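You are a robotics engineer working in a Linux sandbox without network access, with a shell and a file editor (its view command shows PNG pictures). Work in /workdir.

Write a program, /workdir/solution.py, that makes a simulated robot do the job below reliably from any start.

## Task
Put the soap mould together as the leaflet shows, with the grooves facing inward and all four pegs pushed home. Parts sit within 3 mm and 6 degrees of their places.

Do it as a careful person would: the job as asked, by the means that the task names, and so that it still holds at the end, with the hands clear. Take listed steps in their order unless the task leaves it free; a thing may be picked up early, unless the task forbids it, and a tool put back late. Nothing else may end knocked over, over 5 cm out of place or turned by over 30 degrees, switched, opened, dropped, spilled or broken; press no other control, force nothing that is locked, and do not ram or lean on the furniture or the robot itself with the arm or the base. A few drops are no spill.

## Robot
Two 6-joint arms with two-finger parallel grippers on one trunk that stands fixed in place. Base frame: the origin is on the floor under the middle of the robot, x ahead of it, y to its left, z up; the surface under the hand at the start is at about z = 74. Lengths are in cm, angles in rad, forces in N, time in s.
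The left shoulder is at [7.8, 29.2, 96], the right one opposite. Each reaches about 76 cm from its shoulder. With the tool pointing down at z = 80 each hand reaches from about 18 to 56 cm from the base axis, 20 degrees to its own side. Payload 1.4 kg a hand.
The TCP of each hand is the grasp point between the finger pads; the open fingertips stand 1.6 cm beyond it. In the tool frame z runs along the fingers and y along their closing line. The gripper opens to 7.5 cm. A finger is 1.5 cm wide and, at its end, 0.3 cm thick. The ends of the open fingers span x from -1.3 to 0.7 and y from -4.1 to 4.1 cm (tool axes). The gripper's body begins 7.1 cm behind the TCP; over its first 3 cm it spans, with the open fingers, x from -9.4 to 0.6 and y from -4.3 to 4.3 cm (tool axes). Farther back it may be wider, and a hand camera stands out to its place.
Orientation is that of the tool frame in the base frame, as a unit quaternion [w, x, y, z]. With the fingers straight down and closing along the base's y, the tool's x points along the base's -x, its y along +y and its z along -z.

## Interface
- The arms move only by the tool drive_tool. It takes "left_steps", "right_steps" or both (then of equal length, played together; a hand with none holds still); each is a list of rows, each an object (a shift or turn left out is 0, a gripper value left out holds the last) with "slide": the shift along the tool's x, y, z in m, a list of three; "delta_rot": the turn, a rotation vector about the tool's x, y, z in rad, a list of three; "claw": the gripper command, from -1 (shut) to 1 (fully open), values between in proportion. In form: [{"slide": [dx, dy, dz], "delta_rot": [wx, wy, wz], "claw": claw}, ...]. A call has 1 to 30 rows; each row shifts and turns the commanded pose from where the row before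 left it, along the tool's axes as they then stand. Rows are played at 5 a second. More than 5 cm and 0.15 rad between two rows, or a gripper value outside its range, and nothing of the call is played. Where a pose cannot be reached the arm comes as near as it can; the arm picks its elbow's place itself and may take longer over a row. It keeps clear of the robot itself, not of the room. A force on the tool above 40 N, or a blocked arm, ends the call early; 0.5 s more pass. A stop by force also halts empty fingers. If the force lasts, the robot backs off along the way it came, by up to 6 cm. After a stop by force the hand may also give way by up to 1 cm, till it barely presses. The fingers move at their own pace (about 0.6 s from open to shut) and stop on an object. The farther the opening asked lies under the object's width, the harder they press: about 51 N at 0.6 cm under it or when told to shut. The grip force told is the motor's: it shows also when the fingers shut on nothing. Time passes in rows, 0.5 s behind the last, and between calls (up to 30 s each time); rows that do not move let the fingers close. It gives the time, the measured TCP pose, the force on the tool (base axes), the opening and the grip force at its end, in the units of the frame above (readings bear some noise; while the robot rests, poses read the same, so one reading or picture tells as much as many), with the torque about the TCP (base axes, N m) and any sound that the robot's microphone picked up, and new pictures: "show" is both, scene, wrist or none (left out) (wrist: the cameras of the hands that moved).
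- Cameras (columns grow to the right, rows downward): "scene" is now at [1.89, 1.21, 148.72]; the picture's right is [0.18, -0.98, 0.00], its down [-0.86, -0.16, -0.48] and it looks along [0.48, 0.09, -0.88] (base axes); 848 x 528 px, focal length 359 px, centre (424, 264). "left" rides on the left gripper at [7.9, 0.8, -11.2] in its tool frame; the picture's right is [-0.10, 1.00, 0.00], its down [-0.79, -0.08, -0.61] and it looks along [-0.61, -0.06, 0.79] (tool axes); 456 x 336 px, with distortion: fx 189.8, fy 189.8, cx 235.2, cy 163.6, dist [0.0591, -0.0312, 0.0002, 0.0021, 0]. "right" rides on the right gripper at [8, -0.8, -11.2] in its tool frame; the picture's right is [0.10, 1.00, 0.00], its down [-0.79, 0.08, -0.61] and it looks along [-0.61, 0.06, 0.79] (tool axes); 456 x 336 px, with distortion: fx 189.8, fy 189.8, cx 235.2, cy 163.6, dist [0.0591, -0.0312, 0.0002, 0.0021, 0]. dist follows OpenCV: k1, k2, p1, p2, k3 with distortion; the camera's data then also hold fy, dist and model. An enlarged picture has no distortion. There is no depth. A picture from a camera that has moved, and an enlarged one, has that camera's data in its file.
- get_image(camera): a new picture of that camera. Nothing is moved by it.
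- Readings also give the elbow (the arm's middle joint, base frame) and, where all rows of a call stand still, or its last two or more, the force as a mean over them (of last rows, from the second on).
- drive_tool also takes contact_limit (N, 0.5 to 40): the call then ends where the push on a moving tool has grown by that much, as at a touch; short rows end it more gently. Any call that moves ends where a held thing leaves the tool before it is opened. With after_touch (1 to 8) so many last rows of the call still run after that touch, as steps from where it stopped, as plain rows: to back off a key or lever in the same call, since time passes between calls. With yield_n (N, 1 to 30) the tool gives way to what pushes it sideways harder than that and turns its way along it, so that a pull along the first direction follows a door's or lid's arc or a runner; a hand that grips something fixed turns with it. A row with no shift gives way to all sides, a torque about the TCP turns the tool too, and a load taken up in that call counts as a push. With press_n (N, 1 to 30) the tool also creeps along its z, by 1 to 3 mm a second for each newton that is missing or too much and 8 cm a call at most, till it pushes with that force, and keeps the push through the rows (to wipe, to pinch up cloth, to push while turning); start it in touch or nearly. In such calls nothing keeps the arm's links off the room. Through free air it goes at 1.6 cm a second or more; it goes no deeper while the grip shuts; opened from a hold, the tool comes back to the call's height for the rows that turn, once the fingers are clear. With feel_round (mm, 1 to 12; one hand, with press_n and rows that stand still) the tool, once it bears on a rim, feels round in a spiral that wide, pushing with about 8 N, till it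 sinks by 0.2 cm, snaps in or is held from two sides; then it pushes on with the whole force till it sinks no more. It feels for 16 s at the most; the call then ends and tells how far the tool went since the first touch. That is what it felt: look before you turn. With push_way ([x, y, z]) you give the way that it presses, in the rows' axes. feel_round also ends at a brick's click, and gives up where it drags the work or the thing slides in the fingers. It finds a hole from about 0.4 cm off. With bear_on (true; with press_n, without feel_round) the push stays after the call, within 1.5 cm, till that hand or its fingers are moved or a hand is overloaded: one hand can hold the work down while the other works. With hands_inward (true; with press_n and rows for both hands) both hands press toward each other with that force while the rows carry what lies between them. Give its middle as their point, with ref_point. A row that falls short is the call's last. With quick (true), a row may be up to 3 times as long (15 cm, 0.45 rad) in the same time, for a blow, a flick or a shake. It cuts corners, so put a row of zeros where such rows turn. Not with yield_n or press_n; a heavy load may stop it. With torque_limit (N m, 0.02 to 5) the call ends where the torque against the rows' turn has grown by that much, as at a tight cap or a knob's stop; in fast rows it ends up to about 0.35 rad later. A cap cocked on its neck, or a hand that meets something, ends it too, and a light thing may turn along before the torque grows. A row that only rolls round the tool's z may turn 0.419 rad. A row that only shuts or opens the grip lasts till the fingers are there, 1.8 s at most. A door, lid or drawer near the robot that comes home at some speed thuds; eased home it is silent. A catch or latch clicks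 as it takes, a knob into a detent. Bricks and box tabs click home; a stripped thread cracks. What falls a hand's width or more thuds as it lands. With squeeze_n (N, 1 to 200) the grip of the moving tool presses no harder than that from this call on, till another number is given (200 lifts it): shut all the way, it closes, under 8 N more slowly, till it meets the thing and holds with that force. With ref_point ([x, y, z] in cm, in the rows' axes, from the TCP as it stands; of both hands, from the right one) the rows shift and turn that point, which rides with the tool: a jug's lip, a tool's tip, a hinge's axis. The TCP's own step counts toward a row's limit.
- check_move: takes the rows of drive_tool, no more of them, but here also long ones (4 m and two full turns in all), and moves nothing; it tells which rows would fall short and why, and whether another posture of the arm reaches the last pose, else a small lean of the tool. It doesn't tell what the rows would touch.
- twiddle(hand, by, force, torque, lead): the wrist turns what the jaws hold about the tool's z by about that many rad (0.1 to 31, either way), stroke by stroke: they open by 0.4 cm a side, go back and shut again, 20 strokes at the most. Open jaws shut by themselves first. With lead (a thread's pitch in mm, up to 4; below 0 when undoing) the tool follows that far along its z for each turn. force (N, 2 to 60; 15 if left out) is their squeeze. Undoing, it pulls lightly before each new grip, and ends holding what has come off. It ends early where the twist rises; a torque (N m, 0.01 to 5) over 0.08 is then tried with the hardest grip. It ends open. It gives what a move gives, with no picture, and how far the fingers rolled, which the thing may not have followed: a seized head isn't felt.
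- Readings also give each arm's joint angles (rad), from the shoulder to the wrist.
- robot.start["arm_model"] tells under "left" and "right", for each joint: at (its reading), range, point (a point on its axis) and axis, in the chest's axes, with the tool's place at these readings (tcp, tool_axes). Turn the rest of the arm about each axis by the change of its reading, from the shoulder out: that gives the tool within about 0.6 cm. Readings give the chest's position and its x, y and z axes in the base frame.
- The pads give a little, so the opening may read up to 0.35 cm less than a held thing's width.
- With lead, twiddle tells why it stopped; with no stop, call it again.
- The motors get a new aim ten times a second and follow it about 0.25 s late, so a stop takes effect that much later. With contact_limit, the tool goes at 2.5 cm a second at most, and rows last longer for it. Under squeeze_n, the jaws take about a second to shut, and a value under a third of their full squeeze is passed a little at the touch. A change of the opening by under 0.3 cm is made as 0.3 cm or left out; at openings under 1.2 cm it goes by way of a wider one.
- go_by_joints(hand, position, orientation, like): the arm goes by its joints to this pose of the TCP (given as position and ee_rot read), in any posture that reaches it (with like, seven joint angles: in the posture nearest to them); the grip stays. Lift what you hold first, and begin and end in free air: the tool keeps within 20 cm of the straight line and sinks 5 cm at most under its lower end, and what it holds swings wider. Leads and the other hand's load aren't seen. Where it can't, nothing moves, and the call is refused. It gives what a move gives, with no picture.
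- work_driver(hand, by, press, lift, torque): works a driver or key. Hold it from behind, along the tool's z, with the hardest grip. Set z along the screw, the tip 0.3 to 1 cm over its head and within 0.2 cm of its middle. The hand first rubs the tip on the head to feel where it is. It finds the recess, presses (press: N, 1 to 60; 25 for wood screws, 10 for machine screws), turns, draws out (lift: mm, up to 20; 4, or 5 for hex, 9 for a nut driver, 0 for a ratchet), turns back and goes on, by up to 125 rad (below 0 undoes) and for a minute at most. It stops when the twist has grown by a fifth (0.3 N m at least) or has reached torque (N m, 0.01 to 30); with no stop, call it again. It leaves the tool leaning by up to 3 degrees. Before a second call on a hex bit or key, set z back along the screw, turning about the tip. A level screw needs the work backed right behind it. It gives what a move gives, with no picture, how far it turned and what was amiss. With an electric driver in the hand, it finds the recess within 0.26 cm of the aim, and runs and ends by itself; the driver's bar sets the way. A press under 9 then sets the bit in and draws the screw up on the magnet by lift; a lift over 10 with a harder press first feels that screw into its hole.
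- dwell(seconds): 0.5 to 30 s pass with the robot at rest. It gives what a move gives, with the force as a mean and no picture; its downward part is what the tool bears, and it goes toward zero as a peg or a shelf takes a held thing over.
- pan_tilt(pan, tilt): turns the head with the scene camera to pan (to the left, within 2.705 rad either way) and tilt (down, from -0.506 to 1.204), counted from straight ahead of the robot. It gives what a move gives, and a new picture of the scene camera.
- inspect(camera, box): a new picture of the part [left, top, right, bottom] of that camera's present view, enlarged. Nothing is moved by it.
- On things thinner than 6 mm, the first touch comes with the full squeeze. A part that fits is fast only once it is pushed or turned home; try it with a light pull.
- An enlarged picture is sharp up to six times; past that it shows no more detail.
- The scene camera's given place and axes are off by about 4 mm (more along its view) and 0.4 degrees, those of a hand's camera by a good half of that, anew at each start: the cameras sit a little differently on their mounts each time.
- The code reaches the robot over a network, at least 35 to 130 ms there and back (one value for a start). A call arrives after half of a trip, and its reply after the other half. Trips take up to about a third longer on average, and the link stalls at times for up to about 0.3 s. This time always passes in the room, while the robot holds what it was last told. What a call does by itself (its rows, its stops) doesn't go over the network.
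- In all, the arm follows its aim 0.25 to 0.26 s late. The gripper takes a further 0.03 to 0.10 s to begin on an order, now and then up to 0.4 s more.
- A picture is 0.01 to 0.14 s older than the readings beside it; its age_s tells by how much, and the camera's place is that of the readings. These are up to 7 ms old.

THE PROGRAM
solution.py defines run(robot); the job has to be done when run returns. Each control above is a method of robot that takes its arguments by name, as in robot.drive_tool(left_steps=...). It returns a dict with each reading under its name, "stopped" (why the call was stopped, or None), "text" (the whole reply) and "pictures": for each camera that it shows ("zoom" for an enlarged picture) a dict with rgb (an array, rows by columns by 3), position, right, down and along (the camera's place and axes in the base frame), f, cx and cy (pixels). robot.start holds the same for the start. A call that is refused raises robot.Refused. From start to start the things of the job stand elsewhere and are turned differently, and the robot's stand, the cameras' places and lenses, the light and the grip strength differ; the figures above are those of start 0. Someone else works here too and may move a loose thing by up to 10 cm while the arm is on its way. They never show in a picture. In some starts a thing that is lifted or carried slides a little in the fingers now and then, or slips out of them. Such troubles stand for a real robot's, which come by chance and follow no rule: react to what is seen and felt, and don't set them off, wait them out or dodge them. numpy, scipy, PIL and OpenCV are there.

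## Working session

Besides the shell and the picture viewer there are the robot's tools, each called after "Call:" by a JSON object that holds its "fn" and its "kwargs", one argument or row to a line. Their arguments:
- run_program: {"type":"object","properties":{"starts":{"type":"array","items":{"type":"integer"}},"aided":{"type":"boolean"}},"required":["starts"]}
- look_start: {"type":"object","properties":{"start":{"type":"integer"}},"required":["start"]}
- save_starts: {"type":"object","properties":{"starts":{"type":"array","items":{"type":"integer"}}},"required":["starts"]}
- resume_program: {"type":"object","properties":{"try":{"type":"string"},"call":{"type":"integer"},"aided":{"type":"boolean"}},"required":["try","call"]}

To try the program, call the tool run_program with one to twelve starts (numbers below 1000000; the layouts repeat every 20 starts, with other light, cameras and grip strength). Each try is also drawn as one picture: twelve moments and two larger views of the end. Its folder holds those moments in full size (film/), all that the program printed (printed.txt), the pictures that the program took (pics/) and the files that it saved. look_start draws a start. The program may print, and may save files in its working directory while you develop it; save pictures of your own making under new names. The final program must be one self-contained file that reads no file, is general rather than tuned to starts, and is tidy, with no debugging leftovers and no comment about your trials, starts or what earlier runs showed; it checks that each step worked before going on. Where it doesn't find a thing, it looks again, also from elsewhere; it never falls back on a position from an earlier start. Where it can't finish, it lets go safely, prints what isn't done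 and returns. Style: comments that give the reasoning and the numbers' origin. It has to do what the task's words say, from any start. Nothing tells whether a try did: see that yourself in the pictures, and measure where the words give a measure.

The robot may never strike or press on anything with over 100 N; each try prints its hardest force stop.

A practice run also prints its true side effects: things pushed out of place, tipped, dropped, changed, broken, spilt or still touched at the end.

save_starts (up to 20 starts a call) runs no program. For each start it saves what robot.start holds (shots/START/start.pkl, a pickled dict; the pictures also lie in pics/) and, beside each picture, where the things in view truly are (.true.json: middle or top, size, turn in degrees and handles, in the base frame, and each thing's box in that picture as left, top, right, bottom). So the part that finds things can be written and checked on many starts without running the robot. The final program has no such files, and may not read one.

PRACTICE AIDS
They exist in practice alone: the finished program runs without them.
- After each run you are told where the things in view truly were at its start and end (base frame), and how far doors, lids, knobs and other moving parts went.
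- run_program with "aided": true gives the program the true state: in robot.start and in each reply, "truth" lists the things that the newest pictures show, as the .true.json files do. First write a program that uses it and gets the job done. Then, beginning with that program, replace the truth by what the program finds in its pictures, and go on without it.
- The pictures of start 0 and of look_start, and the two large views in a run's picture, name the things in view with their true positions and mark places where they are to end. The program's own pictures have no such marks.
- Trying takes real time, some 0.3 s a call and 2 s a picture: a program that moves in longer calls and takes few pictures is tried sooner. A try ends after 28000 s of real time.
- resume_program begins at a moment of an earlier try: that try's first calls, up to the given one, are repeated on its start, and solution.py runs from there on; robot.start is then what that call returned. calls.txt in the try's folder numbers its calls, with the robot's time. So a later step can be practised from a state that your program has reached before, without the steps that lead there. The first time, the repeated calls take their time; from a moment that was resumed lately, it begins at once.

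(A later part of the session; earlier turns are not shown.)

Call:
{"fn": "run_program", "kwargs": {
  "starts": [2000,2001,2002,2004,2005,2006,2007,2008,2009,2019],
  "aided": true
}}

```text
start 2000: the program ran to its end; ended at 602 s after 619 calls; force stops 0; side effects: sm peg3 is still touched; picture: runs/029_start2000/film.png
truly, at the start (base frame, cm): soap mould base middle [40.9, 15.8, 74.9], turned -87.0 degrees; mould end board middle [46.6, -6.4, 77.6], turned -92.0 degrees; mould side board middle [47.9, 38.0, 76.5], turned -1.0 degrees; long divider middle [51.6, 46.5, 77.1], turned -7.0 degrees; top batten middle [67.5, 7.7, 74.6], turned -96.0 degrees; mould end board middle [46.2, -11.4, 77.6], turned -87.0 degrees; mould side board middle [45.5, 41.5, 76.5], turned 0.0 degrees; long divider middle [52.2, 50.7, 77.1], turned -7.0 degrees; top batten middle [47.2, 65.2, 74.6], turned -32.0 degrees; short divider middle [37.8, -21.5, 77.1], turned -73.0 degrees; mould peg middle [61.2, -20.8, 78.2], turned -116.0 degrees; short divider middle [38.9, -25.0, 77.1], turned -73.0 degrees; mould peg middle [59.5, -24.1, 78.2], turned -116.0 degrees; short divider middle [40.0, -28.6, 77.1], turned -73.0 degrees; mould peg middle [57.9, -27.4, 78.2], turned -116.0 degrees; short divider middle [41.1, -32.1, 77.1], turned -73.0 degrees
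truly, at the end (base frame, cm): soap mould base middle [39.7, 15.7, 74.9], turned -87.0 degrees; mould end board middle [39.0, 28.6, 78.8], turned 93.0 degrees; mould side board middle [47.8, 16.2, 78.3], turned -87.0 degrees; long divider middle [51.6, 46.5, 77.1], turned -7.0 degrees; top batten middle [61.5, 8.0, 74.6], turned -77.0 degrees; mould end board middle [40.5, 2.8, 78.8], turned -87.0 degrees; mould side board middle [31.6, 15.2, 78.3], turned 93.0 degrees; long divider middle [52.2, 50.7, 77.1], turned -7.0 degrees; top batten middle [47.2, 65.2, 74.6], turned -32.0 degrees; short divider middle [37.8, -21.5, 77.1], turned -73.0 degrees; mould peg middle [29.7, 28.0, 79.5], turned -28.0 degrees; short divider middle [38.9, -25.0, 77.1], turned -73.0 degrees; mould peg middle [62.9, -23.7, 76.5], turned -109.0 degrees; short divider middle [40.0, -28.6, 77.1], turned -73.0 degrees; mould peg middle [48.3, 29.1, 79.5], turned 33.0 degrees; short divider middle [41.1, -32.1, 77.1], turned -73.0 degrees
Trouble: the peg 1 is no longer in the right hand
Trouble: the peg 1 is not where it was
Trouble: the peg 3 is no longer in the right hand
Trouble: no peg can be brought to its place
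Trouble: the peg 1 is not where it was
Trouble: the peg 1 is not where it was
Trouble: no peg can be brought to its place
Trouble: no peg can be brought to its place
Trouble: the peg 1 is not where it was
Trouble: the peg 1 is not where it was
Trouble: no peg can be brought to its place
Trouble: no peg can be brought to its place
Trouble: no peg can be brought to its place
Not done: peg at (13, -9), peg at (13, 9), long divider at (0, -3), long divider at (0, 3), short divider at (-7, 0), short divider at (-2, 0), short divider at (2, 0), short divider at (7, 0), batten at (0, -5), batten at (0, 5)

start 2001: the program ran to its end; ended at 382 s after 462 calls; force stops 0; side effects: none; picture: runs/029_start2001/film.png
truly, at the start (base frame, cm): soap mould base middle [37.5, 6.3, 74.9], turned -93.0 degrees; mould end board middle [43.4, -14.6, 77.6], turned -97.0 degrees; mould side board middle [40.3, 26.2, 76.5], turned 1.0 degrees; long divider middle [35.1, 36.5, 77.1], turned -7.0 degrees; top batten middle [53.1, 6.2, 74.6], turned -89.0 degrees; mould end board middle [39.4, -22.1, 77.6], turned 90.0 degrees; mould side board middle [40.6, 29.9, 76.5], turned -2.0 degrees; long divider middle [35.6, 40.6, 77.1], turned -7.0 degrees; top batten middle [53.6, 50.7, 74.6], turned -178.0 degrees; short divider middle [36.9, -29.6, 77.1], turned -83.0 degrees; mould peg middle [51.8, -28.5, 78.2], turned -77.0 degrees; short divider middle [37.3, -33.3, 77.1], turned -83.0 degrees; mould peg middle [52.7, -32.1, 78.2], turned -77.0 degrees; short divider middle [37.8, -37.0, 77.1], turned -83.0 degrees; mould peg middle [53.5, -35.7, 78.2], turned -77.0 degrees; short divider middle [38.2, -40.7, 77.1], turned -83.0 degrees
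truly, at the end (base frame, cm): soap mould base middle [37.5, 6.3, 74.9], turned -93.0 degrees; mould end board middle [36.8, -6.5, 78.8], turned -93.0 degrees; mould side board middle [45.6, 5.9, 78.3], turned -93.0 degrees; long divider middle [35.1, 36.5, 77.1], turned -7.0 degrees; top batten middle [53.1, 6.2, 74.6], turned -89.0 degrees; mould end board middle [38.3, 19.2, 78.8], turned 87.0 degrees; mould side board middle [29.4, 6.8, 78.3], turned 87.0 degrees; long divider middle [35.6, 40.6, 77.1], turned -7.0 degrees; top batten middle [53.6, 50.7, 74.6], turned -178.0 degrees; short divider middle [36.9, -29.6, 77.1], turned -83.0 degrees; mould peg middle [24.0, -11.3, 74.7], turned 102.0 degrees; short divider middle [37.3, -33.3, 77.1], turned -83.0 degrees; mould peg middle [46.1, -7.0, 79.5], turned 27.0 degrees; short divider middle [37.8, -37.0, 77.1], turned -83.0 degrees; mould peg middle [29.0, 19.7, 79.5], turned 72.0 degrees; short divider middle [38.2, -40.7, 77.1], turned -83.0 degrees
Trouble: the peg 4 is no longer in the right hand
Trouble: no peg can be brought to its place
Trouble: no peg can be brought to its place
Trouble: no peg can be brought to its place
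Trouble: no peg can be brought to its place
Trouble: no peg can be brought to its place
Trouble: no peg can be brought to its place
Trouble: no peg can be brought to its place
Trouble: no peg can be brought to its place
Not done: peg at (-13, 9), long divider at (0, -3), long divider at (0, 3), short divider at (-7, 0), short divider at (-2, 0), short divider at (2, 0), short divider at (7, 0), batten at (0, -5), batten at (0, 5)

start 2002: the program ran to its end; ended at 200 s after 205 calls; force stops 0; side effects: none; picture: runs/029_start2002/film.png
truly, at the start (base frame, cm): soap mould base middle [40.4, 4.1, 74.9], turned 77.0 degrees; mould end board middle [62.0, -29.3, 77.6], turned 173.0 degrees; mould side board middle [45.9, 25.9, 76.5], turned 0.0 degrees; long divider middle [50.8, 45.0, 77.1], turned -1.0 degrees; top batten middle [59.7, 4.0, 74.6], turned 93.0 degrees; mould end board middle [44.6, -43.7, 77.6], turned -59.0 degrees; mould side board middle [44.0, 32.7, 76.5], turned 13.0 degrees; long divider middle [50.9, 49.2, 77.1], turned -1.0 degrees; top batten middle [51.7, 63.6, 74.6], turned 156.0 degrees; short divider middle [39.9, -18.2, 77.1], turned -87.0 degrees; mould peg middle [55.9, -18.3, 78.2], turned -102.0 degrees; short divider middle [40.1, -21.9, 77.1], turned -87.0 degrees; mould peg middle [55.1, -21.9, 78.2], turned -102.0 degrees; short divider middle [40.3, -25.6, 77.1], turned -87.0 degrees; mould peg middle [54.3, -25.5, 78.2], turned -102.0 degrees; short divider middle [40.5, -29.3, 77.1], turned -87.0 degrees
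truly, at the end (base frame, cm): soap mould base middle [40.4, 4.1, 74.9], turned 77.0 degrees; mould end board middle [65.5, -37.1, 74.9], turned 177.0 degrees; mould side board middle [45.9, 25.9, 76.5], turned 0.0 degrees; long divider middle [50.8, 45.0, 77.1], turned -1.0 degrees; top batten middle [55.8, 4.0, 74.6], turned 80.0 degrees; mould end board middle [43.3, 16.7, 78.8], turned 76.0 degrees; mould side board middle [44.0, 32.7, 76.5], turned 13.0 degrees; long divider middle [50.9, 49.2, 77.1], turned -1.0 degrees; top batten middle [51.7, 63.6, 74.6], turned 156.0 degrees; short divider middle [39.9, -18.2, 77.1], turned -87.0 degrees; mould peg middle [55.9, -18.3, 78.2], turned -102.0 degrees; short divider middle [40.1, -21.9, 77.1], turned -87.0 degrees; mould peg middle [55.1, -21.9, 78.2], turned -102.0 degrees; short divider middle [40.3, -25.6, 77.1], turned -87.0 degrees; mould peg middle [54.3, -25.5, 78.2], turned -102.0 degrees; short divider middle [40.5, -29.3, 77.1], turned -87.0 degrees
Trouble: the end board 2 is no longer in the right hand
Trouble: no end board can be brought to its place
Trouble: no end board can be brought to its place
Trouble: no end board can be brought to its place
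Trouble: no end board can be brought to its place
Trouble: no end board can be brought to its place
Trouble: no end board can be brought to its place
Trouble: no end board can be brought to its place
Trouble: no end board can be brought to its place
Not done: end board at (-13, 0), side board at (0, -8), side board at (0, 8), peg at (-13, -9), peg at (-13, 9), peg at (13, -9), peg at (13, 9), long divider at (0, -3), long divider at (0, 3), short divider at (-7, 0), short divider at (-2, 0), short divider at (2, 0), short divider at (7, 0), batten at (0, -5), batten at (0, 5)

start 2004: the program ran to its end; ended at 654 s after 686 calls; force stops 0; side effects: none; picture: runs/029_start2004/film.png
truly, at the start (base frame, cm): soap mould base middle [35.0, 15.7, 74.9], turned 81.0 degrees; mould end board middle [36.6, -7.9, 77.6], turned -102.0 degrees; mould side board middle [40.5, 36.5, 76.5], turned 0.0 degrees; long divider middle [36.0, 46.0, 77.1], turned 0.0 degrees; top batten middle [58.0, 14.1, 74.6], turned 74.0 degrees; mould end board middle [56.5, -22.8, 77.6], turned 10.0 degrees; mould side board middle [39.5, 40.0, 76.5], turned 0.0 degrees; long divider middle [36.0, 50.2, 77.1], turned 0.0 degrees; top batten middle [45.2, 63.4, 74.6], turned -161.0 degrees; short divider middle [36.2, -18.3, 77.1], turned -86.0 degrees; mould peg middle [50.1, -17.8, 78.2], turned -95.0 degrees; short divider middle [36.4, -22.0, 77.1], turned -86.0 degrees; mould peg middle [49.8, -21.5, 78.2], turned -95.0 degrees; short divider middle [36.7, -25.7, 77.1], turned -86.0 degrees; mould peg middle [49.5, -25.2, 78.2], turned -95.0 degrees; short divider middle [36.9, -29.4, 77.1], turned -86.0 degrees
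truly, at the end (base frame, cm): soap mould base middle [35.0, 15.7, 74.9], turned 81.0 degrees; mould end board middle [36.9, 28.5, 78.8], turned 81.0 degrees; mould side board middle [43.0, 14.5, 78.3], turned -99.0 degrees; long divider middle [36.0, 46.0, 77.1], turned 0.0 degrees; top batten middle [58.0, 14.1, 74.6], turned 74.0 degrees; mould end board middle [33.0, 2.9, 78.8], turned -99.0 degrees; mould side board middle [26.9, 17.0, 78.3], turned 81.0 degrees; long divider middle [36.0, 50.2, 77.1], turned 0.0 degrees; top batten middle [45.2, 63.4, 74.6], turned -161.0 degrees; short divider middle [36.2, -18.3, 77.1], turned -86.0 degrees; mould peg middle [42.2, 1.6, 79.5], turned -127.0 degrees; short divider middle [36.4, -22.0, 77.1], turned -86.0 degrees; mould peg middle [27.7, 30.0, 79.5], turned 36.0 degrees; short divider middle [36.7, -25.7, 77.1], turned -86.0 degrees; mould peg middle [46.1, 27.1, 79.5], turned 111.0 degrees; short divider middle [36.9, -29.4, 77.1], turned -86.0 degrees
Trouble: the peg 4 is no longer in the left hand
Trouble: no peg can be brought to its place
Trouble: the peg 1 is no longer in the left hand
Trouble: no peg can be brought to its place
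Trouble: no peg can be brought to its place
Trouble: no peg can be brought to its place
Trouble: no peg can be brought to its place
Trouble: no peg can be brought to its place
Trouble: no peg can be brought to its place
Trouble: no peg can be brought to its place
Trouble: no peg can be brought to its place
Trouble: no peg can be brought to its place
Trouble: no peg can be brought to its place
Trouble: no peg can be brought to its place
Not done: peg at (-13, 9), long divider at (0, -3), long divider at (0, 3), short divider at (-7, 0), short divider at (-2, 0), short divider at (2, 0), short divider at (7, 0), batten at (0, -5), batten at (0, 5)

start 2005: the program ran to its end; ended at 1086 s after 1147 calls; force stops 4, the hardest at 48 N; side effects: none; picture: runs/029_start2005/film.png
truly, at the start (base frame, cm): soap mould base middle [40.2, 14.3, 74.9], turned -86.0 degrees; mould end board middle [38.2, -6.6, 77.6], turned -89.0 degrees; mould side board middle [44.1, 35.3, 76.5], turned -1.0 degrees; long divider middle [37.5, 48.6, 77.1], turned -10.0 degrees; top batten middle [58.7, 11.2, 74.6], turned -86.0 degrees; mould end board middle [34.9, -11.2, 77.6], turned -91.0 degrees; mould side board middle [38.9, 40.3, 76.5], turned 3.0 degrees; long divider middle [38.2, 52.8, 77.1], turned -10.0 degrees; top batten middle [45.5, 63.5, 74.6], turned -16.0 degrees; short divider middle [33.8, -21.3, 77.1], turned -69.0 degrees; mould peg middle [62.7, -12.3, 78.2], turned -116.0 degrees; short divider middle [35.1, -24.7, 77.1], turned -69.0 degrees; mould peg middle [61.0, -15.6, 78.2], turned -116.0 degrees; short divider middle [36.4, -28.2, 77.1], turned -69.0 degrees; mould peg middle [59.4, -19.0, 78.2], turned -116.0 degrees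; short divider middle [37.7, -31.6, 77.1], turned -69.0 degrees
truly, at the end (base frame, cm): soap mould base middle [40.2, 14.3, 74.9], turned -86.0 degrees; mould end board middle [39.3, 27.1, 78.8], turned 94.0 degrees; mould side board middle [48.3, 14.8, 78.3], turned -86.0 degrees; long divider middle [37.7, 14.0, 78.3], turned -86.0 degrees; top batten middle [58.7, 11.2, 74.6], turned -86.0 degrees; mould end board middle [41.2, 1.4, 78.8], turned -86.0 degrees; mould side board middle [32.1, 13.7, 78.3], turned 94.0 degrees; long divider middle [42.8, 14.3, 78.3], turned -86.0 degrees; top batten middle [45.5, 63.5, 74.6], turned -16.0 degrees; short divider middle [33.7, -21.3, 77.1], turned -69.0 degrees; mould peg middle [31.8, 0.8, 79.5], turned -41.0 degrees; short divider middle [36.7, 34.3, 74.2], turned 78.0 degrees; mould peg middle [50.4, 2.0, 79.5], turned 148.0 degrees; short divider middle [42.7, 11.7, 81.1], turned -171.0 degrees; mould peg middle [30.0, 26.5, 79.5], turned -25.0 degrees; short divider middle [38.9, 22.4, 81.1], turned 175.0 degrees
Trouble: the peg 3 is no longer in the right hand
Trouble: the peg 3 is no longer in the right hand
Trouble: the short divider 1 is no longer in the left hand
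Trouble: no short divider can be brought to its place
Trouble: the short divider 2 is no longer in the left hand
Trouble: no short divider can be brought to its place
Trouble: the left arm stopped: stopped in row 4 (left hand): the force on the tool passed its limit at 41 N (the readings are from after the stop); the commanded pose is now the measured one
Trouble: the left arm stopped: stopped in row 4 (left hand): the force on the tool passed its limit at 48 N (the readings are from after the stop); the commanded pose is now the measured one
Trouble: the left arm stopped: stopped in row 4 (left hand): the force on the tool passed its limit at 45 N (the readings are from after the stop); the commanded pose is now the measured one
Trouble: the left arm stopped: stopped in row 4 (left hand): the force on the tool passed its limit at 47 N (the readings are from after the stop); the commanded pose is now the measured one
Trouble: no short divider can be brought to its place
Not done: short divider at (-7, 0), short divider at (-2, 0), short divider at (2, 0), short divider at (7, 0), batten at (0, -5), batten at (0, 5)

start 2006: the program ran to its end; ended at 768 s after 703 calls; force stops 0; side effects: none; picture: runs/029_start2006/film.png
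truly, at the start (base frame, cm): soap mould base middle [48.2, 6.2, 74.9], turned -94.0 degrees; mould end board middle [57.0, -14.5, 77.6], turned -95.0 degrees; mould side board middle [49.6, 27.2, 76.5], turned -3.0 degrees; long divider middle [51.0, 37.5, 77.1], turned 6.0 degrees; top batten middle [65.2, 7.9, 74.6], turned -85.0 degrees; mould end board middle [52.5, -19.7, 77.6], turned -92.0 degrees; mould side board middle [50.5, 31.5, 76.5], turned 0.0 degrees; long divider middle [50.5, 41.7, 77.1], turned 6.0 degrees; top batten middle [51.7, 54.2, 74.6], turned 29.0 degrees; short divider middle [44.3, -30.4, 77.1], turned -110.0 degrees; mould peg middle [58.4, -31.4, 78.2], turned -96.0 degrees; short divider middle [43.0, -33.9, 77.1], turned -110.0 degrees; mould peg middle [58.1, -35.1, 78.2], turned -96.0 degrees; short divider middle [41.8, -37.3, 77.1], turned -110.0 degrees; mould peg middle [57.7, -38.8, 78.2], turned -96.0 degrees; short divider middle [40.5, -40.8, 77.1], turned -110.0 degrees
truly, at the end (base frame, cm): soap mould base middle [42.7, 6.3, 74.9], turned -93.0 degrees; mould end board middle [42.1, -6.6, 78.8], turned -92.0 degrees; mould side board middle [50.8, 6.0, 78.3], turned -92.0 degrees; long divider middle [51.0, 37.5, 77.1], turned 6.0 degrees; top batten middle [62.2, 7.5, 74.6], turned -73.0 degrees; mould end board middle [43.2, 19.1, 78.8], turned 88.0 degrees; mould side board middle [34.6, 6.6, 78.3], turned 88.0 degrees; long divider middle [50.5, 41.7, 77.1], turned 6.0 degrees; top batten middle [51.7, 54.2, 74.6], turned 29.0 degrees; short divider middle [44.3, -30.4, 77.1], turned -110.0 degrees; mould peg middle [34.0, 19.6, 79.5], turned 12.0 degrees; short divider middle [43.0, -33.9, 77.1],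 turned -110.0 degrees; mould peg middle [38.6, 9.9, 76.5], turned -46.0 degrees; short divider middle [41.8, -37.3, 77.1], turned -110.0 degrees; mould peg middle [52.5, 18.8, 79.5], turned 13.0 degrees; short divider middle [40.5, -40.8, 77.1], turned -110.0 degrees
Trouble: the peg 1 is no longer in the right hand
Trouble: the peg 3 is no longer in the right hand
Trouble: no peg can be brought to its place
Trouble: the peg 3 is not where it was
Trouble: the peg 3 is not where it was
Trouble: no peg can be brought to its place
Trouble: no peg can be brought to its place
Trouble: no peg can be brought to its place
Trouble: no peg can be brought to its place
Trouble: no peg can be brought to its place
Trouble: no peg can be brought to its place
Not done: peg at (-13, 9), long divider at (0, -3), long divider at (0, 3), short divider at (-7, 0), short divider at (-2, 0), short divider at (2, 0), short divider at (7, 0), batten at (0, -5), batten at (0, 5)

start 2007: the program ran to its end; ended at 1113 s after 1186 calls; force stops 0; side effects: none; picture: runs/029_start2007/film.png
truly, at the start (base frame, cm): soap mould base middle [38.4, 7.2, 74.9], turned -89.0 degrees; mould end board middle [31.4, -15.2, 77.6], turned -102.0 degrees; mould side board middle [38.7, 57.4, 76.5], turned -177.0 degrees; long divider middle [40.5, 39.2, 77.1], turned 1.0 degrees; top batten middle [58.1, -1.8, 74.6], turned 98.0 degrees; mould end board middle [38.8, -22.0, 77.6], turned -88.0 degrees; mould side board middle [65.0, 28.5, 76.5], turned -174.0 degrees; long divider middle [40.4, 43.4, 77.1], turned 1.0 degrees; top batten middle [40.2, 50.1, 74.6], turned 4.0 degrees; short divider middle [37.0, -28.3, 77.1], turned -100.0 degrees; mould peg middle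 [51.8, -30.7, 78.2], turned -76.0 degrees; short divider middle [36.4, -32.0, 77.1], turned -100.0 degrees; mould peg middle [52.7, -34.3, 78.2], turned -76.0 degrees; short divider middle [35.7, -35.6, 77.1], turned -100.0 degrees; mould peg middle [53.6, -37.9, 78.2], turned -76.0 degrees; short divider middle [35.1, -39.3, 77.1], turned -100.0 degrees
truly, at the end (base frame, cm): soap mould base middle [38.4, 7.2, 74.9], turned -89.0 degrees; mould end board middle [38.2, 20.1, 78.8], turned 91.0 degrees; mould side board middle [46.6, 7.3, 78.3], turned -89.0 degrees; long divider middle [41.0, 7.2, 78.3], turned -89.0 degrees; top batten middle [58.1, -1.8, 74.6], turned 98.0 degrees; mould end board middle [38.6, -5.7, 78.8], turned -89.0 degrees; mould side board middle [30.3, 7.0, 78.3], turned 91.0 degrees; long divider middle [35.9, 7.1, 78.3], turned -89.0 degrees; top batten middle [40.2, 50.1, 74.6], turned 4.0 degrees; short divider middle [36.9, -30.0, 77.1], turned -98.0 degrees; mould peg middle [19.0, -10.9, 5.2], turned 57.0 degrees; short divider middle [38.4, 14.5, 78.3], turned -89.0 degrees; mould peg middle [48.0, -5.6, 79.5], turned -44.0 degrees; short divider middle [38.4, 9.6, 78.3], turned -88.0 degrees; mould peg middle [28.9, 19.9, 79.5], turned 60.0 degrees; short divider middle [43.7, -30.4, 78.1], turned -98.0 degrees
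Trouble: the peg 3 is no longer in the right hand
Trouble: the peg 4 is no longer in the right hand
Trouble: no peg can be brought to its place
Trouble: no peg can be brought to its place
Trouble: no peg can be brought to its place
Trouble: no peg can be brought to its place
Trouble: no peg can be brought to its place
Trouble: no peg can be brought to its place
Trouble: no peg can be brought to its place
Trouble: the long divider 2 is no longer in the left hand
Trouble: the short divider 1 is no longer in the right hand
Trouble: no short divider can be brought to its place
Trouble: the fingers closed to 0.9 cm on the short divider 4
Trouble: the fingers closed to 0.9 cm on the short divider 4
Trouble: the fingers closed to 0.9 cm on the short divider 4
Trouble: the fingers closed to 0.9 cm on the short divider 4
Trouble: the fingers closed to 0.9 cm on the short divider 4
Trouble: the fingers closed to 0.9 cm on the short divider 4
Trouble: the fingers closed to 0.9 cm on the short divider 4
Trouble: the fingers closed to 0.9 cm on the short divider 4
Trouble: the fingers closed to 0.9 cm on the short divider 4
Trouble: the fingers closed to 0.9 cm on the short divider 4
Not done: peg at (-13, 9), short divider at (-7, 0), short divider at (-2, 0), batten at (0, -5), batten at (0, 5)

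start 2008: the program ran to its end; ended at 900 s after 978 calls; force stops 0; side effects: none; picture: runs/029_start2008/film.png
truly, at the start (base frame, cm): soap mould base middle [43.3, 9.7, 74.9], turned -92.0 degrees; mould end board middle [43.3, -11.9, 77.6], turned -90.0 degrees; mould side board middle [46.0, 32.1, 76.5], turned 4.0 degrees; long divider middle [52.8, 43.1, 77.1], turned -3.0 degrees; top batten middle [62.6, 8.8, 74.6], turned -101.0 degrees; mould end board middle [46.4, -15.9, 77.6], turned -91.0 degrees; mould side board middle [44.8, 37.7, 76.5], turned -1.0 degrees; long divider middle [53.0, 47.3, 77.1], turned -3.0 degrees; top batten middle [49.4, 53.5, 74.6], turned 175.0 degrees; short divider middle [41.8, -24.1, 77.1], turned -86.0 degrees; mould peg middle [59.8, -25.2, 78.2], turned -112.0 degrees; short divider middle [42.0, -27.8, 77.1], turned -86.0 degrees; mould peg middle [58.4, -28.7, 78.2], turned -112.0 degrees; short divider middle [42.3, -31.5, 77.1], turned -86.0 degrees; mould peg middle [57.1, -32.1, 78.2], turned -112.0 degrees; short divider middle [42.6, -35.1, 77.1], turned -86.0 degrees
truly, at the end (base frame, cm): soap mould base middle [39.4, 9.8, 74.9], turned -93.0 degrees; mould end board middle [38.8, -3.1, 78.8], turned -93.0 degrees; mould side board middle [47.6, 9.2, 78.3], turned -93.0 degrees; long divider middle [42.1, 9.6, 78.3], turned -93.0 degrees; top batten middle [55.4, 10.0, 74.6], turned -91.0 degrees; mould end board middle [40.2, 22.7, 78.8], turned 87.0 degrees; mould side board middle [31.4, 10.3, 78.3], turned 87.0 degrees; long divider middle [37.0, 9.9, 78.3], turned -93.0 degrees; top batten middle [49.4, 53.5, 74.6], turned 175.0 degrees; short divider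 middle [39.8, -4.5, 80.9], turned -92.0 degrees; mould peg middle [29.5, -2.5, 79.5], turned -33.0 degrees; short divider middle [39.3, 7.3, 78.3], turned -94.0 degrees; mould peg middle [48.1, -3.6, 79.5], turned -138.0 degrees; short divider middle [39.7, 12.2, 78.3], turned -94.0 degrees; mould peg middle [30.8, 23.3, 79.5], turned -34.0 degrees; short divider middle [39.9, 17.1, 78.3], turned -94.0 degrees
Trouble: the peg 3 is no longer in the right hand
Trouble: the short divider 4 is no longer in the right hand
Trouble: no short divider can be brought to its place
Trouble: no short divider can be brought to its place
Trouble: no short divider can be brought to its place
Trouble: no short divider can be brought to its place
Trouble: no short divider can be brought to its place
Trouble: no short divider can be brought to its place
Trouble: no short divider can be brought to its place
Trouble: no short divider can be brought to its place
Not done: short divider at (-7, 0), batten at (0, -5), batten at (0, 5)

start 2009: the program ran to its end; ended at 1104 s after 915 calls; force stops 0; side effects: none; picture: runs/029_start2009/film.png
truly, at the start (base frame, cm): soap mould base middle [43.0, 15.3, 74.9], turned -89.0 degrees; mould end board middle [45.0, -5.7, 77.6], turned -90.0 degrees; mould side board middle [43.3, 36.0, 76.5], turned 5.0 degrees; long divider middle [47.9, 48.6, 77.1], turned -15.0 degrees; top batten middle [59.6, 17.0, 74.6], turned -97.0 degrees; mould end board middle [57.6, -10.3, 77.6], turned -95.0 degrees; mould side board middle [45.5, 41.5, 76.5], turned 0.0 degrees; long divider middle [49.0, 52.7, 77.1], turned -15.0 degrees; top batten middle [50.2, 67.3, 74.6], turned 0.0 degrees; short divider middle [34.9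, -12.9, 77.1], turned -87.0 degrees; mould peg middle [60.8, -16.8, 78.2], turned -94.0 degrees; short divider middle [35.1, -16.6, 77.1], turned -87.0 degrees; mould peg middle [60.6, -20.5, 78.2], turned -94.0 degrees; short divider middle [35.2, -20.3, 77.1], turned -87.0 degrees; mould peg middle [60.3, -24.2, 78.2], turned -94.0 degrees; short divider middle [35.4, -24.0, 77.1], turned -87.0 degrees
truly, at the end (base frame, cm): soap mould base middle [39.6, 15.0, 74.9], turned -88.0 degrees; mould end board middle [39.2, 27.9, 78.8], turned 92.0 degrees; mould side board middle [31.4, 14.8, 78.3], turned 92.0 degrees; long divider middle [47.9, 48.6, 77.1], turned -15.0 degrees; top batten middle [55.5, 17.8, 74.6], turned -91.0 degrees; mould end board middle [40.0, 2.1, 78.8], turned -88.0 degrees; mould side board middle [47.7, 15.4, 78.3], turned -88.0 degrees; long divider middle [49.0, 52.7, 77.1], turned -15.0 degrees; top batten middle [50.2, 67.3, 74.6], turned 0.0 degrees; short divider middle [34.9, -12.9, 77.1], turned -87.0 degrees; mould peg middle [48.5, 28.2, 79.5], turned 47.0 degrees; short divider middle [35.1, -16.6, 77.1], turned -87.0 degrees; mould peg middle [49.4, 2.5, 79.5], turned 44.0 degrees; short divider middle [35.2, -20.3, 77.1], turned -87.0 degrees; mould peg middle [39.1, -43.3, 74.7], turned 30.0 degrees; short divider middle [35.4, -24.0, 77.1], turned -87.0 degrees
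Trouble: the side board 2 is no longer in the left hand
Trouble: the peg 1 is no longer in the left hand
Trouble: the peg 2 is no longer in the right hand
Trouble: no peg can be brought to its place
Trouble: the peg 3 is no longer in the right hand
Trouble: the left hand's camera does not show what it should
Trouble: the left hand's camera does not show what it should
Trouble: the left hand's camera does not show what it should
Trouble: the left hand's camera does not show what it should
Trouble: the peg 1 is no longer in the right hand
Trouble: the left hand's camera does not show what it should
Trouble: the left hand's camera does not show what it should
Trouble: something holds the left hand back
Trouble: the left hand's camera does not show what it should
Not done: peg at (-13, 9), peg at (13, 9), long divider at (0, -3), long divider at (0, 3), short divider at (-7, 0), short divider at (-2, 0), short divider at (2, 0), short divider at (7, 0), batten at (0, -5), batten at (0, 5)

start 2019: the program ran to its end; ended at 823 s after 880 calls; force stops 0; side effects: none; picture: runs/029_start2019/film.png
truly, at the start (base frame, cm): soap mould base middle [46.8, 26.0, 74.9], turned -89.0 degrees; mould end board middle [40.7, 3.9, 77.6], turned -97.0 degrees; mould side board middle [44.6, 46.7, 76.5], turned -3.0 degrees; long divider middle [45.8, 57.4, 77.1], turned -5.0 degrees; top batten middle [63.4, 17.7, 74.6], turned -92.0 degrees; mould end board middle [43.6, -2.0, 77.6], turned -90.0 degrees; mould side board middle [55.1, 52.3, 76.5], turned -1.0 degrees; long divider middle [46.2, 61.5, 77.1], turned -5.0 degrees; top batten middle [50.9, 68.3, 74.6], turned 174.0 degrees; short divider middle [41.6, -9.7, 77.1], turned -99.0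 degrees; mould peg middle [54.9, -8.7, 78.2], turned -87.0 degrees; short divider middle [41.0, -13.3, 77.1], turned -99.0 degrees; mould peg middle [55.1, -12.4, 78.2], turned -87.0 degrees; short divider middle [40.4, -17.0, 77.1], turned -99.0 degrees; mould peg middle [55.3, -16.1, 78.2], turned -87.0 degrees; short divider middle [39.9, -20.6, 77.1], turned -99.0 degrees
truly, at the end (base frame, cm): soap mould base middle [39.9, 25.9, 74.9], turned -88.0 degrees; mould end board middle [39.6, 38.8, 78.8], turned 92.0 degrees; mould side board middle [31.8, 25.6, 78.3], turned 91.0 degrees; long divider middle [42.6, 25.9, 78.3], turned -88.0 degrees; top batten middle [55.2, 18.0, 74.6], turned -91.0 degrees; mould end board middle [40.4, 13.0, 78.8], turned -88.0 degrees; mould side board middle [48.1, 26.1, 78.3], turned -88.0 degrees; long divider middle [37.5, 25.8, 78.3], turned -88.0 degrees; top batten middle [50.9, 68.3, 74.6], turned 174.0 degrees; short divider middle [40.2, 18.5, 78.3], turned -88.0 degrees; mould peg middle [49.0, 39.0, 79.5], turned -103.0 degrees; short divider middle [40.2, 23.4, 78.3], turned -88.0 degrees; mould peg middle [30.3, 38.6, 79.5], turned 32.0 degrees; short divider middle [40.4, -17.0, 77.1], turned -99.0 degrees; mould peg middle [31.0, 12.8, 79.5], turned -13.0 degrees; short divider middle [39.9, -20.6, 77.1], turned -99.0 degrees
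Trouble: the left hand's camera does not show what it should
Trouble: the left hand's camera does not show what it should
Trouble: the left hand's camera does not show what it should
Trouble: the short rack is not where it was
Trouble: the left hand's camera does not show what it should
Trouble: the left hand's camera does not show what it should
Trouble: the left arm stopped: left hand out of reach, approached as far as the arm can
Trouble: the short rack is not where it was
Trouble: the short rack is not where it was
Not done: short divider at (2, 0), short divider at (7, 0), batten at (0, -5), batten at (0, 5)
```

```bash
cd /workdir; grep -n -m1 -B14 -A3 "TROUBLE" runs/029_start2019/log.txt | cut -c1-190; grep -E "TROUBLE|lost|weak|missing|HOP short" runs/029_start2019/log.txt | cut -c1-120 | tail -42
```

```text
596-1176 stage 1.88 try 0 short 1.97 [-0.04  0.03 -0.08 |-0.3  0.1 -0.2] [-0.80 0.50 0.50]
597-1178    move l 4 gap 0.40 by [0.07 0.13 -1.08] lag [-0.02 -0.16  0.25 | 0.0  0.3  0.2] F [0, 0, 0] 
598-1178 stage 1.02 try 0 short 1.15 [-0.10  0.01 -0.08 |-0.2  0.1 -0.1] [-0.20 -0.30 0.30]
599-1181    move l 4 gap 0.40 by [0.03 0.15 -1.11] lag [-0.01 -0.16  0.21 | 0.1  0.4  0.3] F [0, 0, 0] 
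600-1181 stage 0.16 try 0 short 0.26 [-0.09  0.00 -0.04 |-0.3  0.2 -0.1] [-0.30 -0.30 -0.40]
601-1183    move l 2 gap 0.40 by [0.01 0.16 -0.71] lag [ 0.11 -0.15  0.41 | 0.1 -0.1  0.3] F [-6, 2, 10] 
602-1188    look 154 l un 4 sup 0.37 0.35 0.39 0.39 low 0.18 hand [-0.07 -0.09  0.04 |-0.1 -0.1  0.0] grasp [ 0.01  0.00 -0.04 | 0.1  0.4  0.1] 0.43
603-1188 stage -0.33 try 0 short 0.01 [-0.32 -0.04 -0.17 |-0.3 -0.1  0.0] [-5.80 1.60 9.60]
604-1194    move l 1 gap 0.40 by [0.06 0.17 -0.18] lag [-0.02 -0.23  0.23 | 0.1  0.5  0.1] F [-4, 1, 4] 
605-1196    move l 2 open 2.9 gap 2.91 by [0.02 0.23 -0.23] lag [ 0.10 -0.25  0.14 |-0.1  0.3  0.0] F [0, -1, 1] 
606-1197    move l 4 gap 2.91 by [-1.11 0.15 2.71] lag [ 0.13 -0.26  0.11 |-0.2  0.3 -0.1] F [0, 0, -1] 
607-1198 weak 0.12 686
608-1199 weak 0.12 686
609-1199 lost 0.12 686 look 155
610:1199 TROUBLE the left hand's camera does not show what it should 
611-1199 STATE 742 open ['short divider at (2, 0)'] 2
612-1203    move l 21 gap 2.91 by [-27.18 32.50 15.87] lag [-0.06 -0.32  0.04 | 0.1  0.3  0.2] F [0, 0, -1] 
613-1211 examined end board 1 0.50 390 -0.02 [-0.02  0.10 -0.02 | 0.4 -0.0 -0.1]
1260 TROUBLE the left hand's camera does not show what it should 
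1281 HOP short divider 2 left at -1, heading 0, pitch 45 -> short divider at (2, 0) 6.08 1
1293 weak 0.25 179
1293 weak 0.25 179
1294 weak 0.25 179
1297 weak 0.13 294
1297 weak 0.12 294
1297 missing short rack 0.17 300 look 161
1297 TROUBLE the short rack is not where it was 
1319 HOP short divider 2 left at 0, heading 0, pitch 35 -> short divider at (2, 0) 6.43 1
1330 weak 0.18 205
1331 weak 0.18 205
1331 weak 0.18 205
1334 weak 0.14 277
1334 weak 0.14 278
1334 lost 0.14 277 look 163
1334 TROUBLE the left hand's camera does not show what it should 
1352 HOP short divider 2 left at -1, heading 0, pitch 35 -> short divider at (2, 0) 6.95 1
1365 weak 0.19 193
1365 weak 0.19 192
1366 weak 0.19 192
1372 weak 0.12 306
1373 weak 0.12 306
1373 lost 0.12 306 look 166
1373 TROUBLE the left hand's camera does not show what it should 
1375 TROUBLE the left arm stopped: left hand out of reach, approached as far as the arm can 
1398 HOP short divider 2 left at 0, heading 0, pitch 40 -> short divider at (2, 0) 7.84 1
1411 weak 0.27 210
1411 weak 0.27 210
1411 weak 0.27 210
1415 weak 0.13 267
1415 weak 0.13 267
1415 missing short rack 0.18 280 look 168
1415 TROUBLE the short rack is not where it was 
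1439 HOP short divider 2 left at -1, heading 0, pitch 40 -> short divider at (2, 0) 8.03 1
1451 weak 0.20 200
1452 weak 0.20 200
1452 weak 0.20 200
1455 weak 0.13 285
1455 weak 0.13 285
1455 missing short rack 0.19 304 look 170
1455 TROUBLE the short rack is not where it was 
```

```bash
cd /workdir && cat dev/two.py | head -20; grep -E " look [0-9]+ [lr] " runs/029_start2019/log.txt | awk '{print $4,$8}' | sort | awk '{a[$1]=a[$1]" "$2} END{for(k in a) print k,a[k]}' | cut -c1-700; python dev/two.py 029_start2019:155 029_start2019:163
```

```text
import sys,cv2,numpy as np
run=sys.argv[1]; ims=[]
for k in sys.argv[2:]:
    im=cv2.imread(f'/workdir/runs/{run}/look{int(k):03d}.jpg'); h=im.shape[0]
    z=im[338:674,:456] if h>600 else im[:336,:456]
    ims.append(np.hstack([im[:336,:456],z,cv2.resize(im[:528,460:1308],(540,336),interpolation=cv2.INTER_AREA)]))
cv2.imwrite('/workdir/tmp/a.png',np.vstack(ims))
l  0.17 0.18 0.19 0.20 0.20 0.24 0.25 0.26 0.26 0.27 0.27 0.27 0.27 0.28 0.30 0.31 0.32 0.32 0.32 0.33 0.33 0.35 0.35 0.35 0.35 0.35 0.35 0.35 0.35 0.36 0.36 0.37 0.37 0.37 0.37 0.37 0.37 0.38 0.38 0.38 0.38 0.38 0.39 0.39 0.39 0.39 0.39 0.40 0.40 0.40 0.40 0.40 0.41 0.41 0.41 0.42 0.42 0.42 0.43 0.43 0.44 0.46 0.46 0.46 0.47 0.47 0.47 0.48 0.49 0.49 0.49 0.49 0.49 0.50 0.50 0.51 0.51 0.51 0.51 0.51 0.52 0.52 0.52 0.52 0.52 0.52 0.52 0.53 0.53 0.53 0.53 0.53 0.53 0.53 0.53 0.54 0.54 0.54 0.54 0.54 0.54 0.54 0.54 0.55 0.55 0.55 0.55 0.55 0.56 0.56 0.56 0.56 0.57 0.57 0.57 0.57 0.57 0.58 0.58 0.59 0.59 0.60 0.61 0.61 0.61 0.63 0.64 0.65 0.72 0.73 0.73 0.76 0.76 0.76 0.80 0.80
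r  0.38 0.39 0.40 0.40 0.40 0.40 0.41 0.47 0.49 0.49 0.50 0.50 0.51 0.51 0.51 0.51 0.57 0.59 0.59 0.59 0.61 0.61 0.62Traceback (most recent call last):
  File "/workdir/dev/two.py", line 4, in <module>
    im=cv2.imread(f'/workdir/runs/{run}/look{int(k):03d}.jpg'); h=im.shape[0]
                                             ~~~^^^
ValueError: invalid literal for int() with base 10: '029_start2019:163'
```

View /workdir/tmp/a.png

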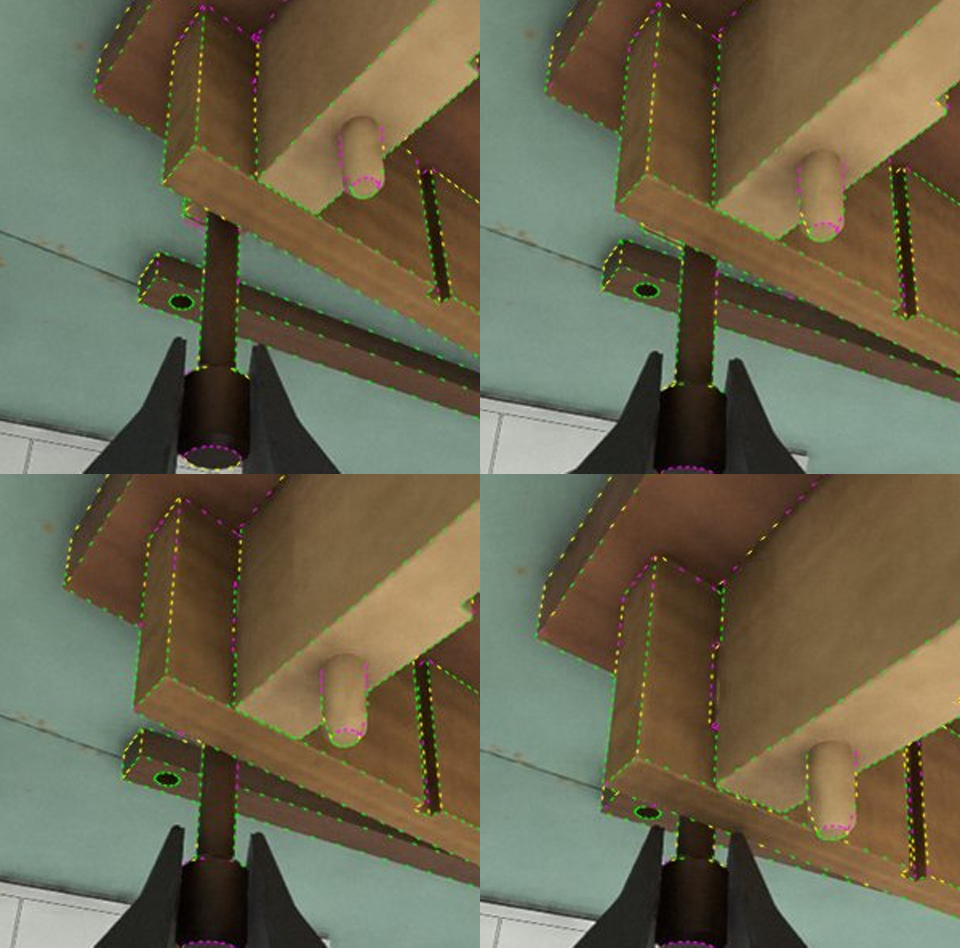

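```bash
cd /workdir && python dev/two.py 029_start2019 154 155 163
```

```text
(no output)
```

View /workdir/tmp/a.png

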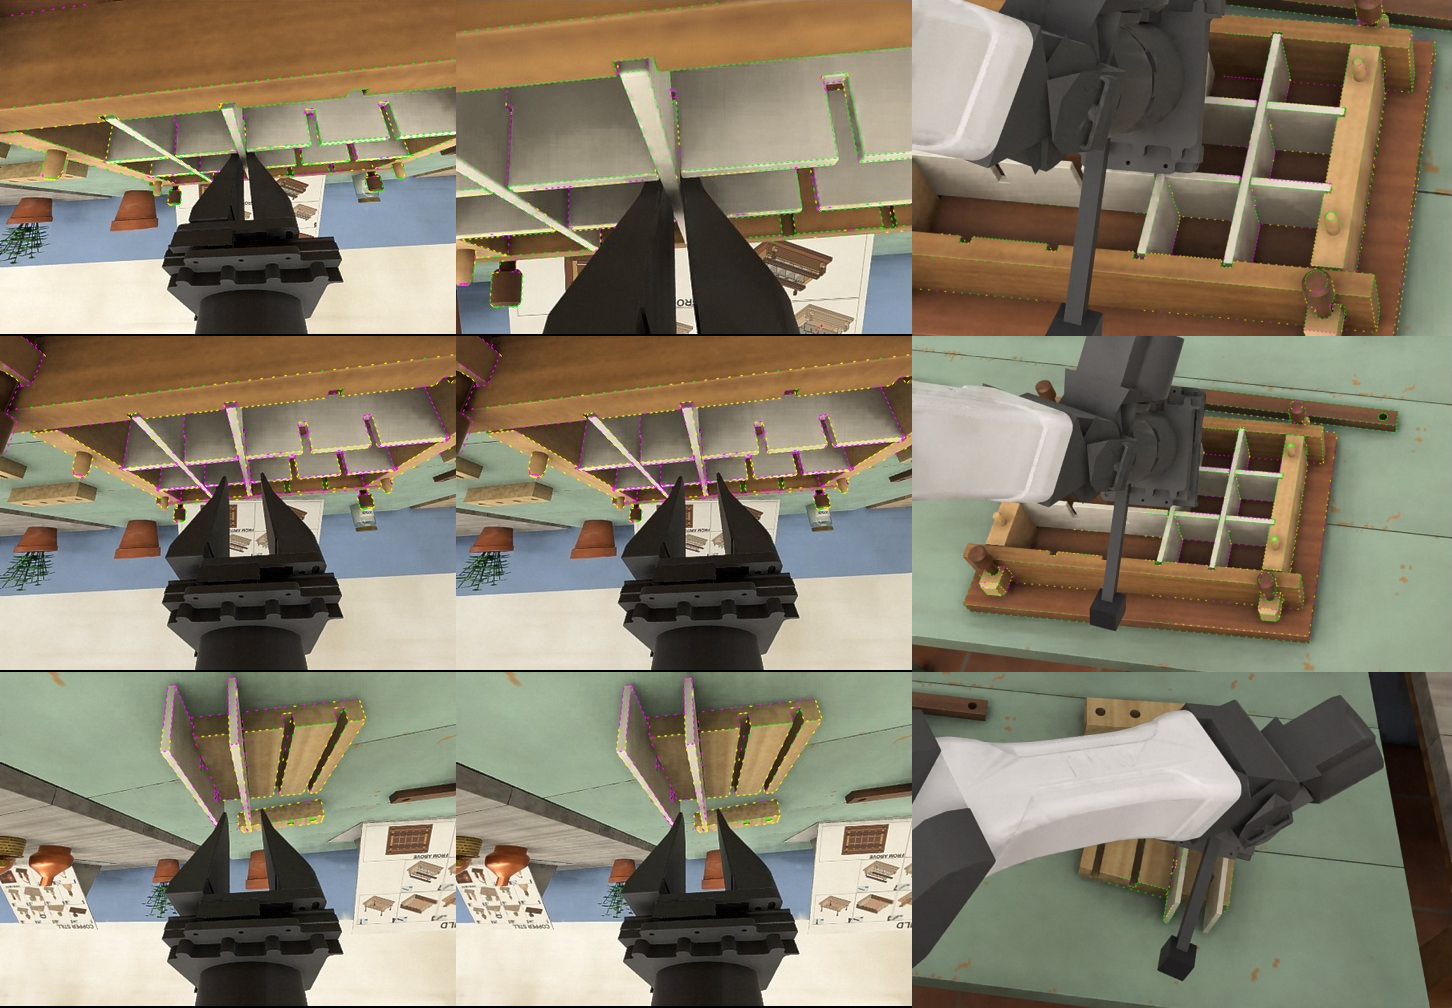

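```bash
cd /workdir && sed -n 1,75p src/d_fit.py
```

```text
# ---------------------------------------------------------------------------
# Measuring poses: the edges of the models are laid over pictures and the
# frames in doubt are moved until they match.
# ---------------------------------------------------------------------------

# Each material's colour on a level face relative to the table top, as (brightness, red over green,
# yellow over blue) in log units, and the spread of these. Measured in pictures from all three cameras.
TINTS = np.array([
    [0.00, 0.00, 0.00],     # unknown
    [-0.25, 0.02, 0.02],    # table, which is shaded next to the parts
    [-0.34, 0.49, 0.45],    # base
    [0.05, 0.32, 0.37],     # end boards
    [-0.32, 0.40, 0.47],    # side boards
    [-0.52, 0.38, 0.32],    # pegs and battens
    [0.32, 0.15, 0.05],     # dividers
    [-0.30, 0.27, 0.31],    # racks
    [-0.60, 0.15, 0.00],    # grippers
    [-0.90, 0.33, 0.35],    # holes
])
TINT_SPREAD = np.array([
    [9.0, 9.0, 9.0], [0.5, 0.07, 0.09], [0.3, 0.09, 0.13], [0.3, 0.09, 0.13], [0.35, 0.09, 0.14],
    [0.3, 0.10, 0.13], [0.35, 0.07, 0.09], [0.4, 0.09, 0.13], [0.45, 0.07, 0.1], [0.7, 0.3, 0.3]])
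WALL_SHADE, RECESS_SHADE = -0.48, -0.38   # the light comes from above
TABLE_Z = 74.0


def tint_of(rgb):
    r, g, b = np.moveaxis(np.log(np.asarray(rgb, np.float32) + 12), -1, 0)
    return np.stack([(r + g + b) / 3, r - g, (r + g) / 2 - b], -1)


class View:
    """A picture without distortion and the frame of the camera that took it. `table` is the tint of the table top,
    and `bare` tells at which points of its plane that is to be expected."""

    def __init__(self, picture, camera, table, bare):
        self.camera, self.table, self.bare, self.rgb = camera, table, bare, picture["rgb"]
        self.f = picture["f"]
        self.centre = np.array([picture["cx"], picture["cy"]]) - 0.5
        self.size = np.array(self.rgb.shape[1::-1])
        self.smooth = cv2.GaussianBlur(self.rgb.astype(np.float32), (0, 0), 0.6)

    def pixels(self, points):
        """Pixels and depths of points in the room."""
        local = apply(inv(self.camera.pose), points)
        return local[..., :2] / np.maximum(local[..., 2:], 1e-3) * self.f + self.centre, local[..., 2]

    def rays(self, uv):
        return unit(np.c_[(uv - self.centre) / self.f, np.ones(len(uv))]) @ self.camera.pose[:3, :3].T

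    def shows(self, uv, border=3):
        return ((uv > border) & (uv < self.size - 1 - border)).all(-1)

    def colours(self, uv):
        return cv2.remap(self.smooth, uv.astype(np.float32), None, cv2.INTER_LINEAR, borderMode=cv2.BORDER_REPLICATE)

    def measure_table(self):
        """Bring the table's tint up to date, if enough of the table shows."""
        if self.table is None:
            # Whatever a camera's colour cast, the table top is the greenest large face in the work area.
            uv = self.pixels(np.dstack([*np.meshgrid(np.arange(28, 72), np.arange(-40, 60)), np.full((100, 44), TABLE_Z)]))[0]
            tints = tint_of(self.colours(uv))[self.shows(uv)]
            self.table = np.median(tints[tints[:, 1] <= np.percentile(tints[:, 1], 25)], axis=0)
        tints = tint_of(cv2.blur(self.rgb, (3, 3))[::4, ::4]).reshape(-1, 3)
        like = tints[(abs(tints - self.table) < [0.8, 0.1, 0.13]).all(1)]
        if len(like) > 0.04 * len(tints):
            self.table = np.median(like[like[:, 0] >= np.percentile(like[:, 0], 30)], axis=0)


def look_along(eye, rays, things):
    """What the rays from eye meet: distance, material and how much it lies in the shade."""
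    with np.errstate(divide="ignore"):
        reach = np.where(rays[:, 2] < 0, (TABLE_Z - eye[2]) / rays[:, 2], np.inf)
    material = np.where(reach < 150, TABLE, UNKNOWN)
    normal, shade = np.tile(UP, (len(rays), 1)), np.zeros(len(rays))
```

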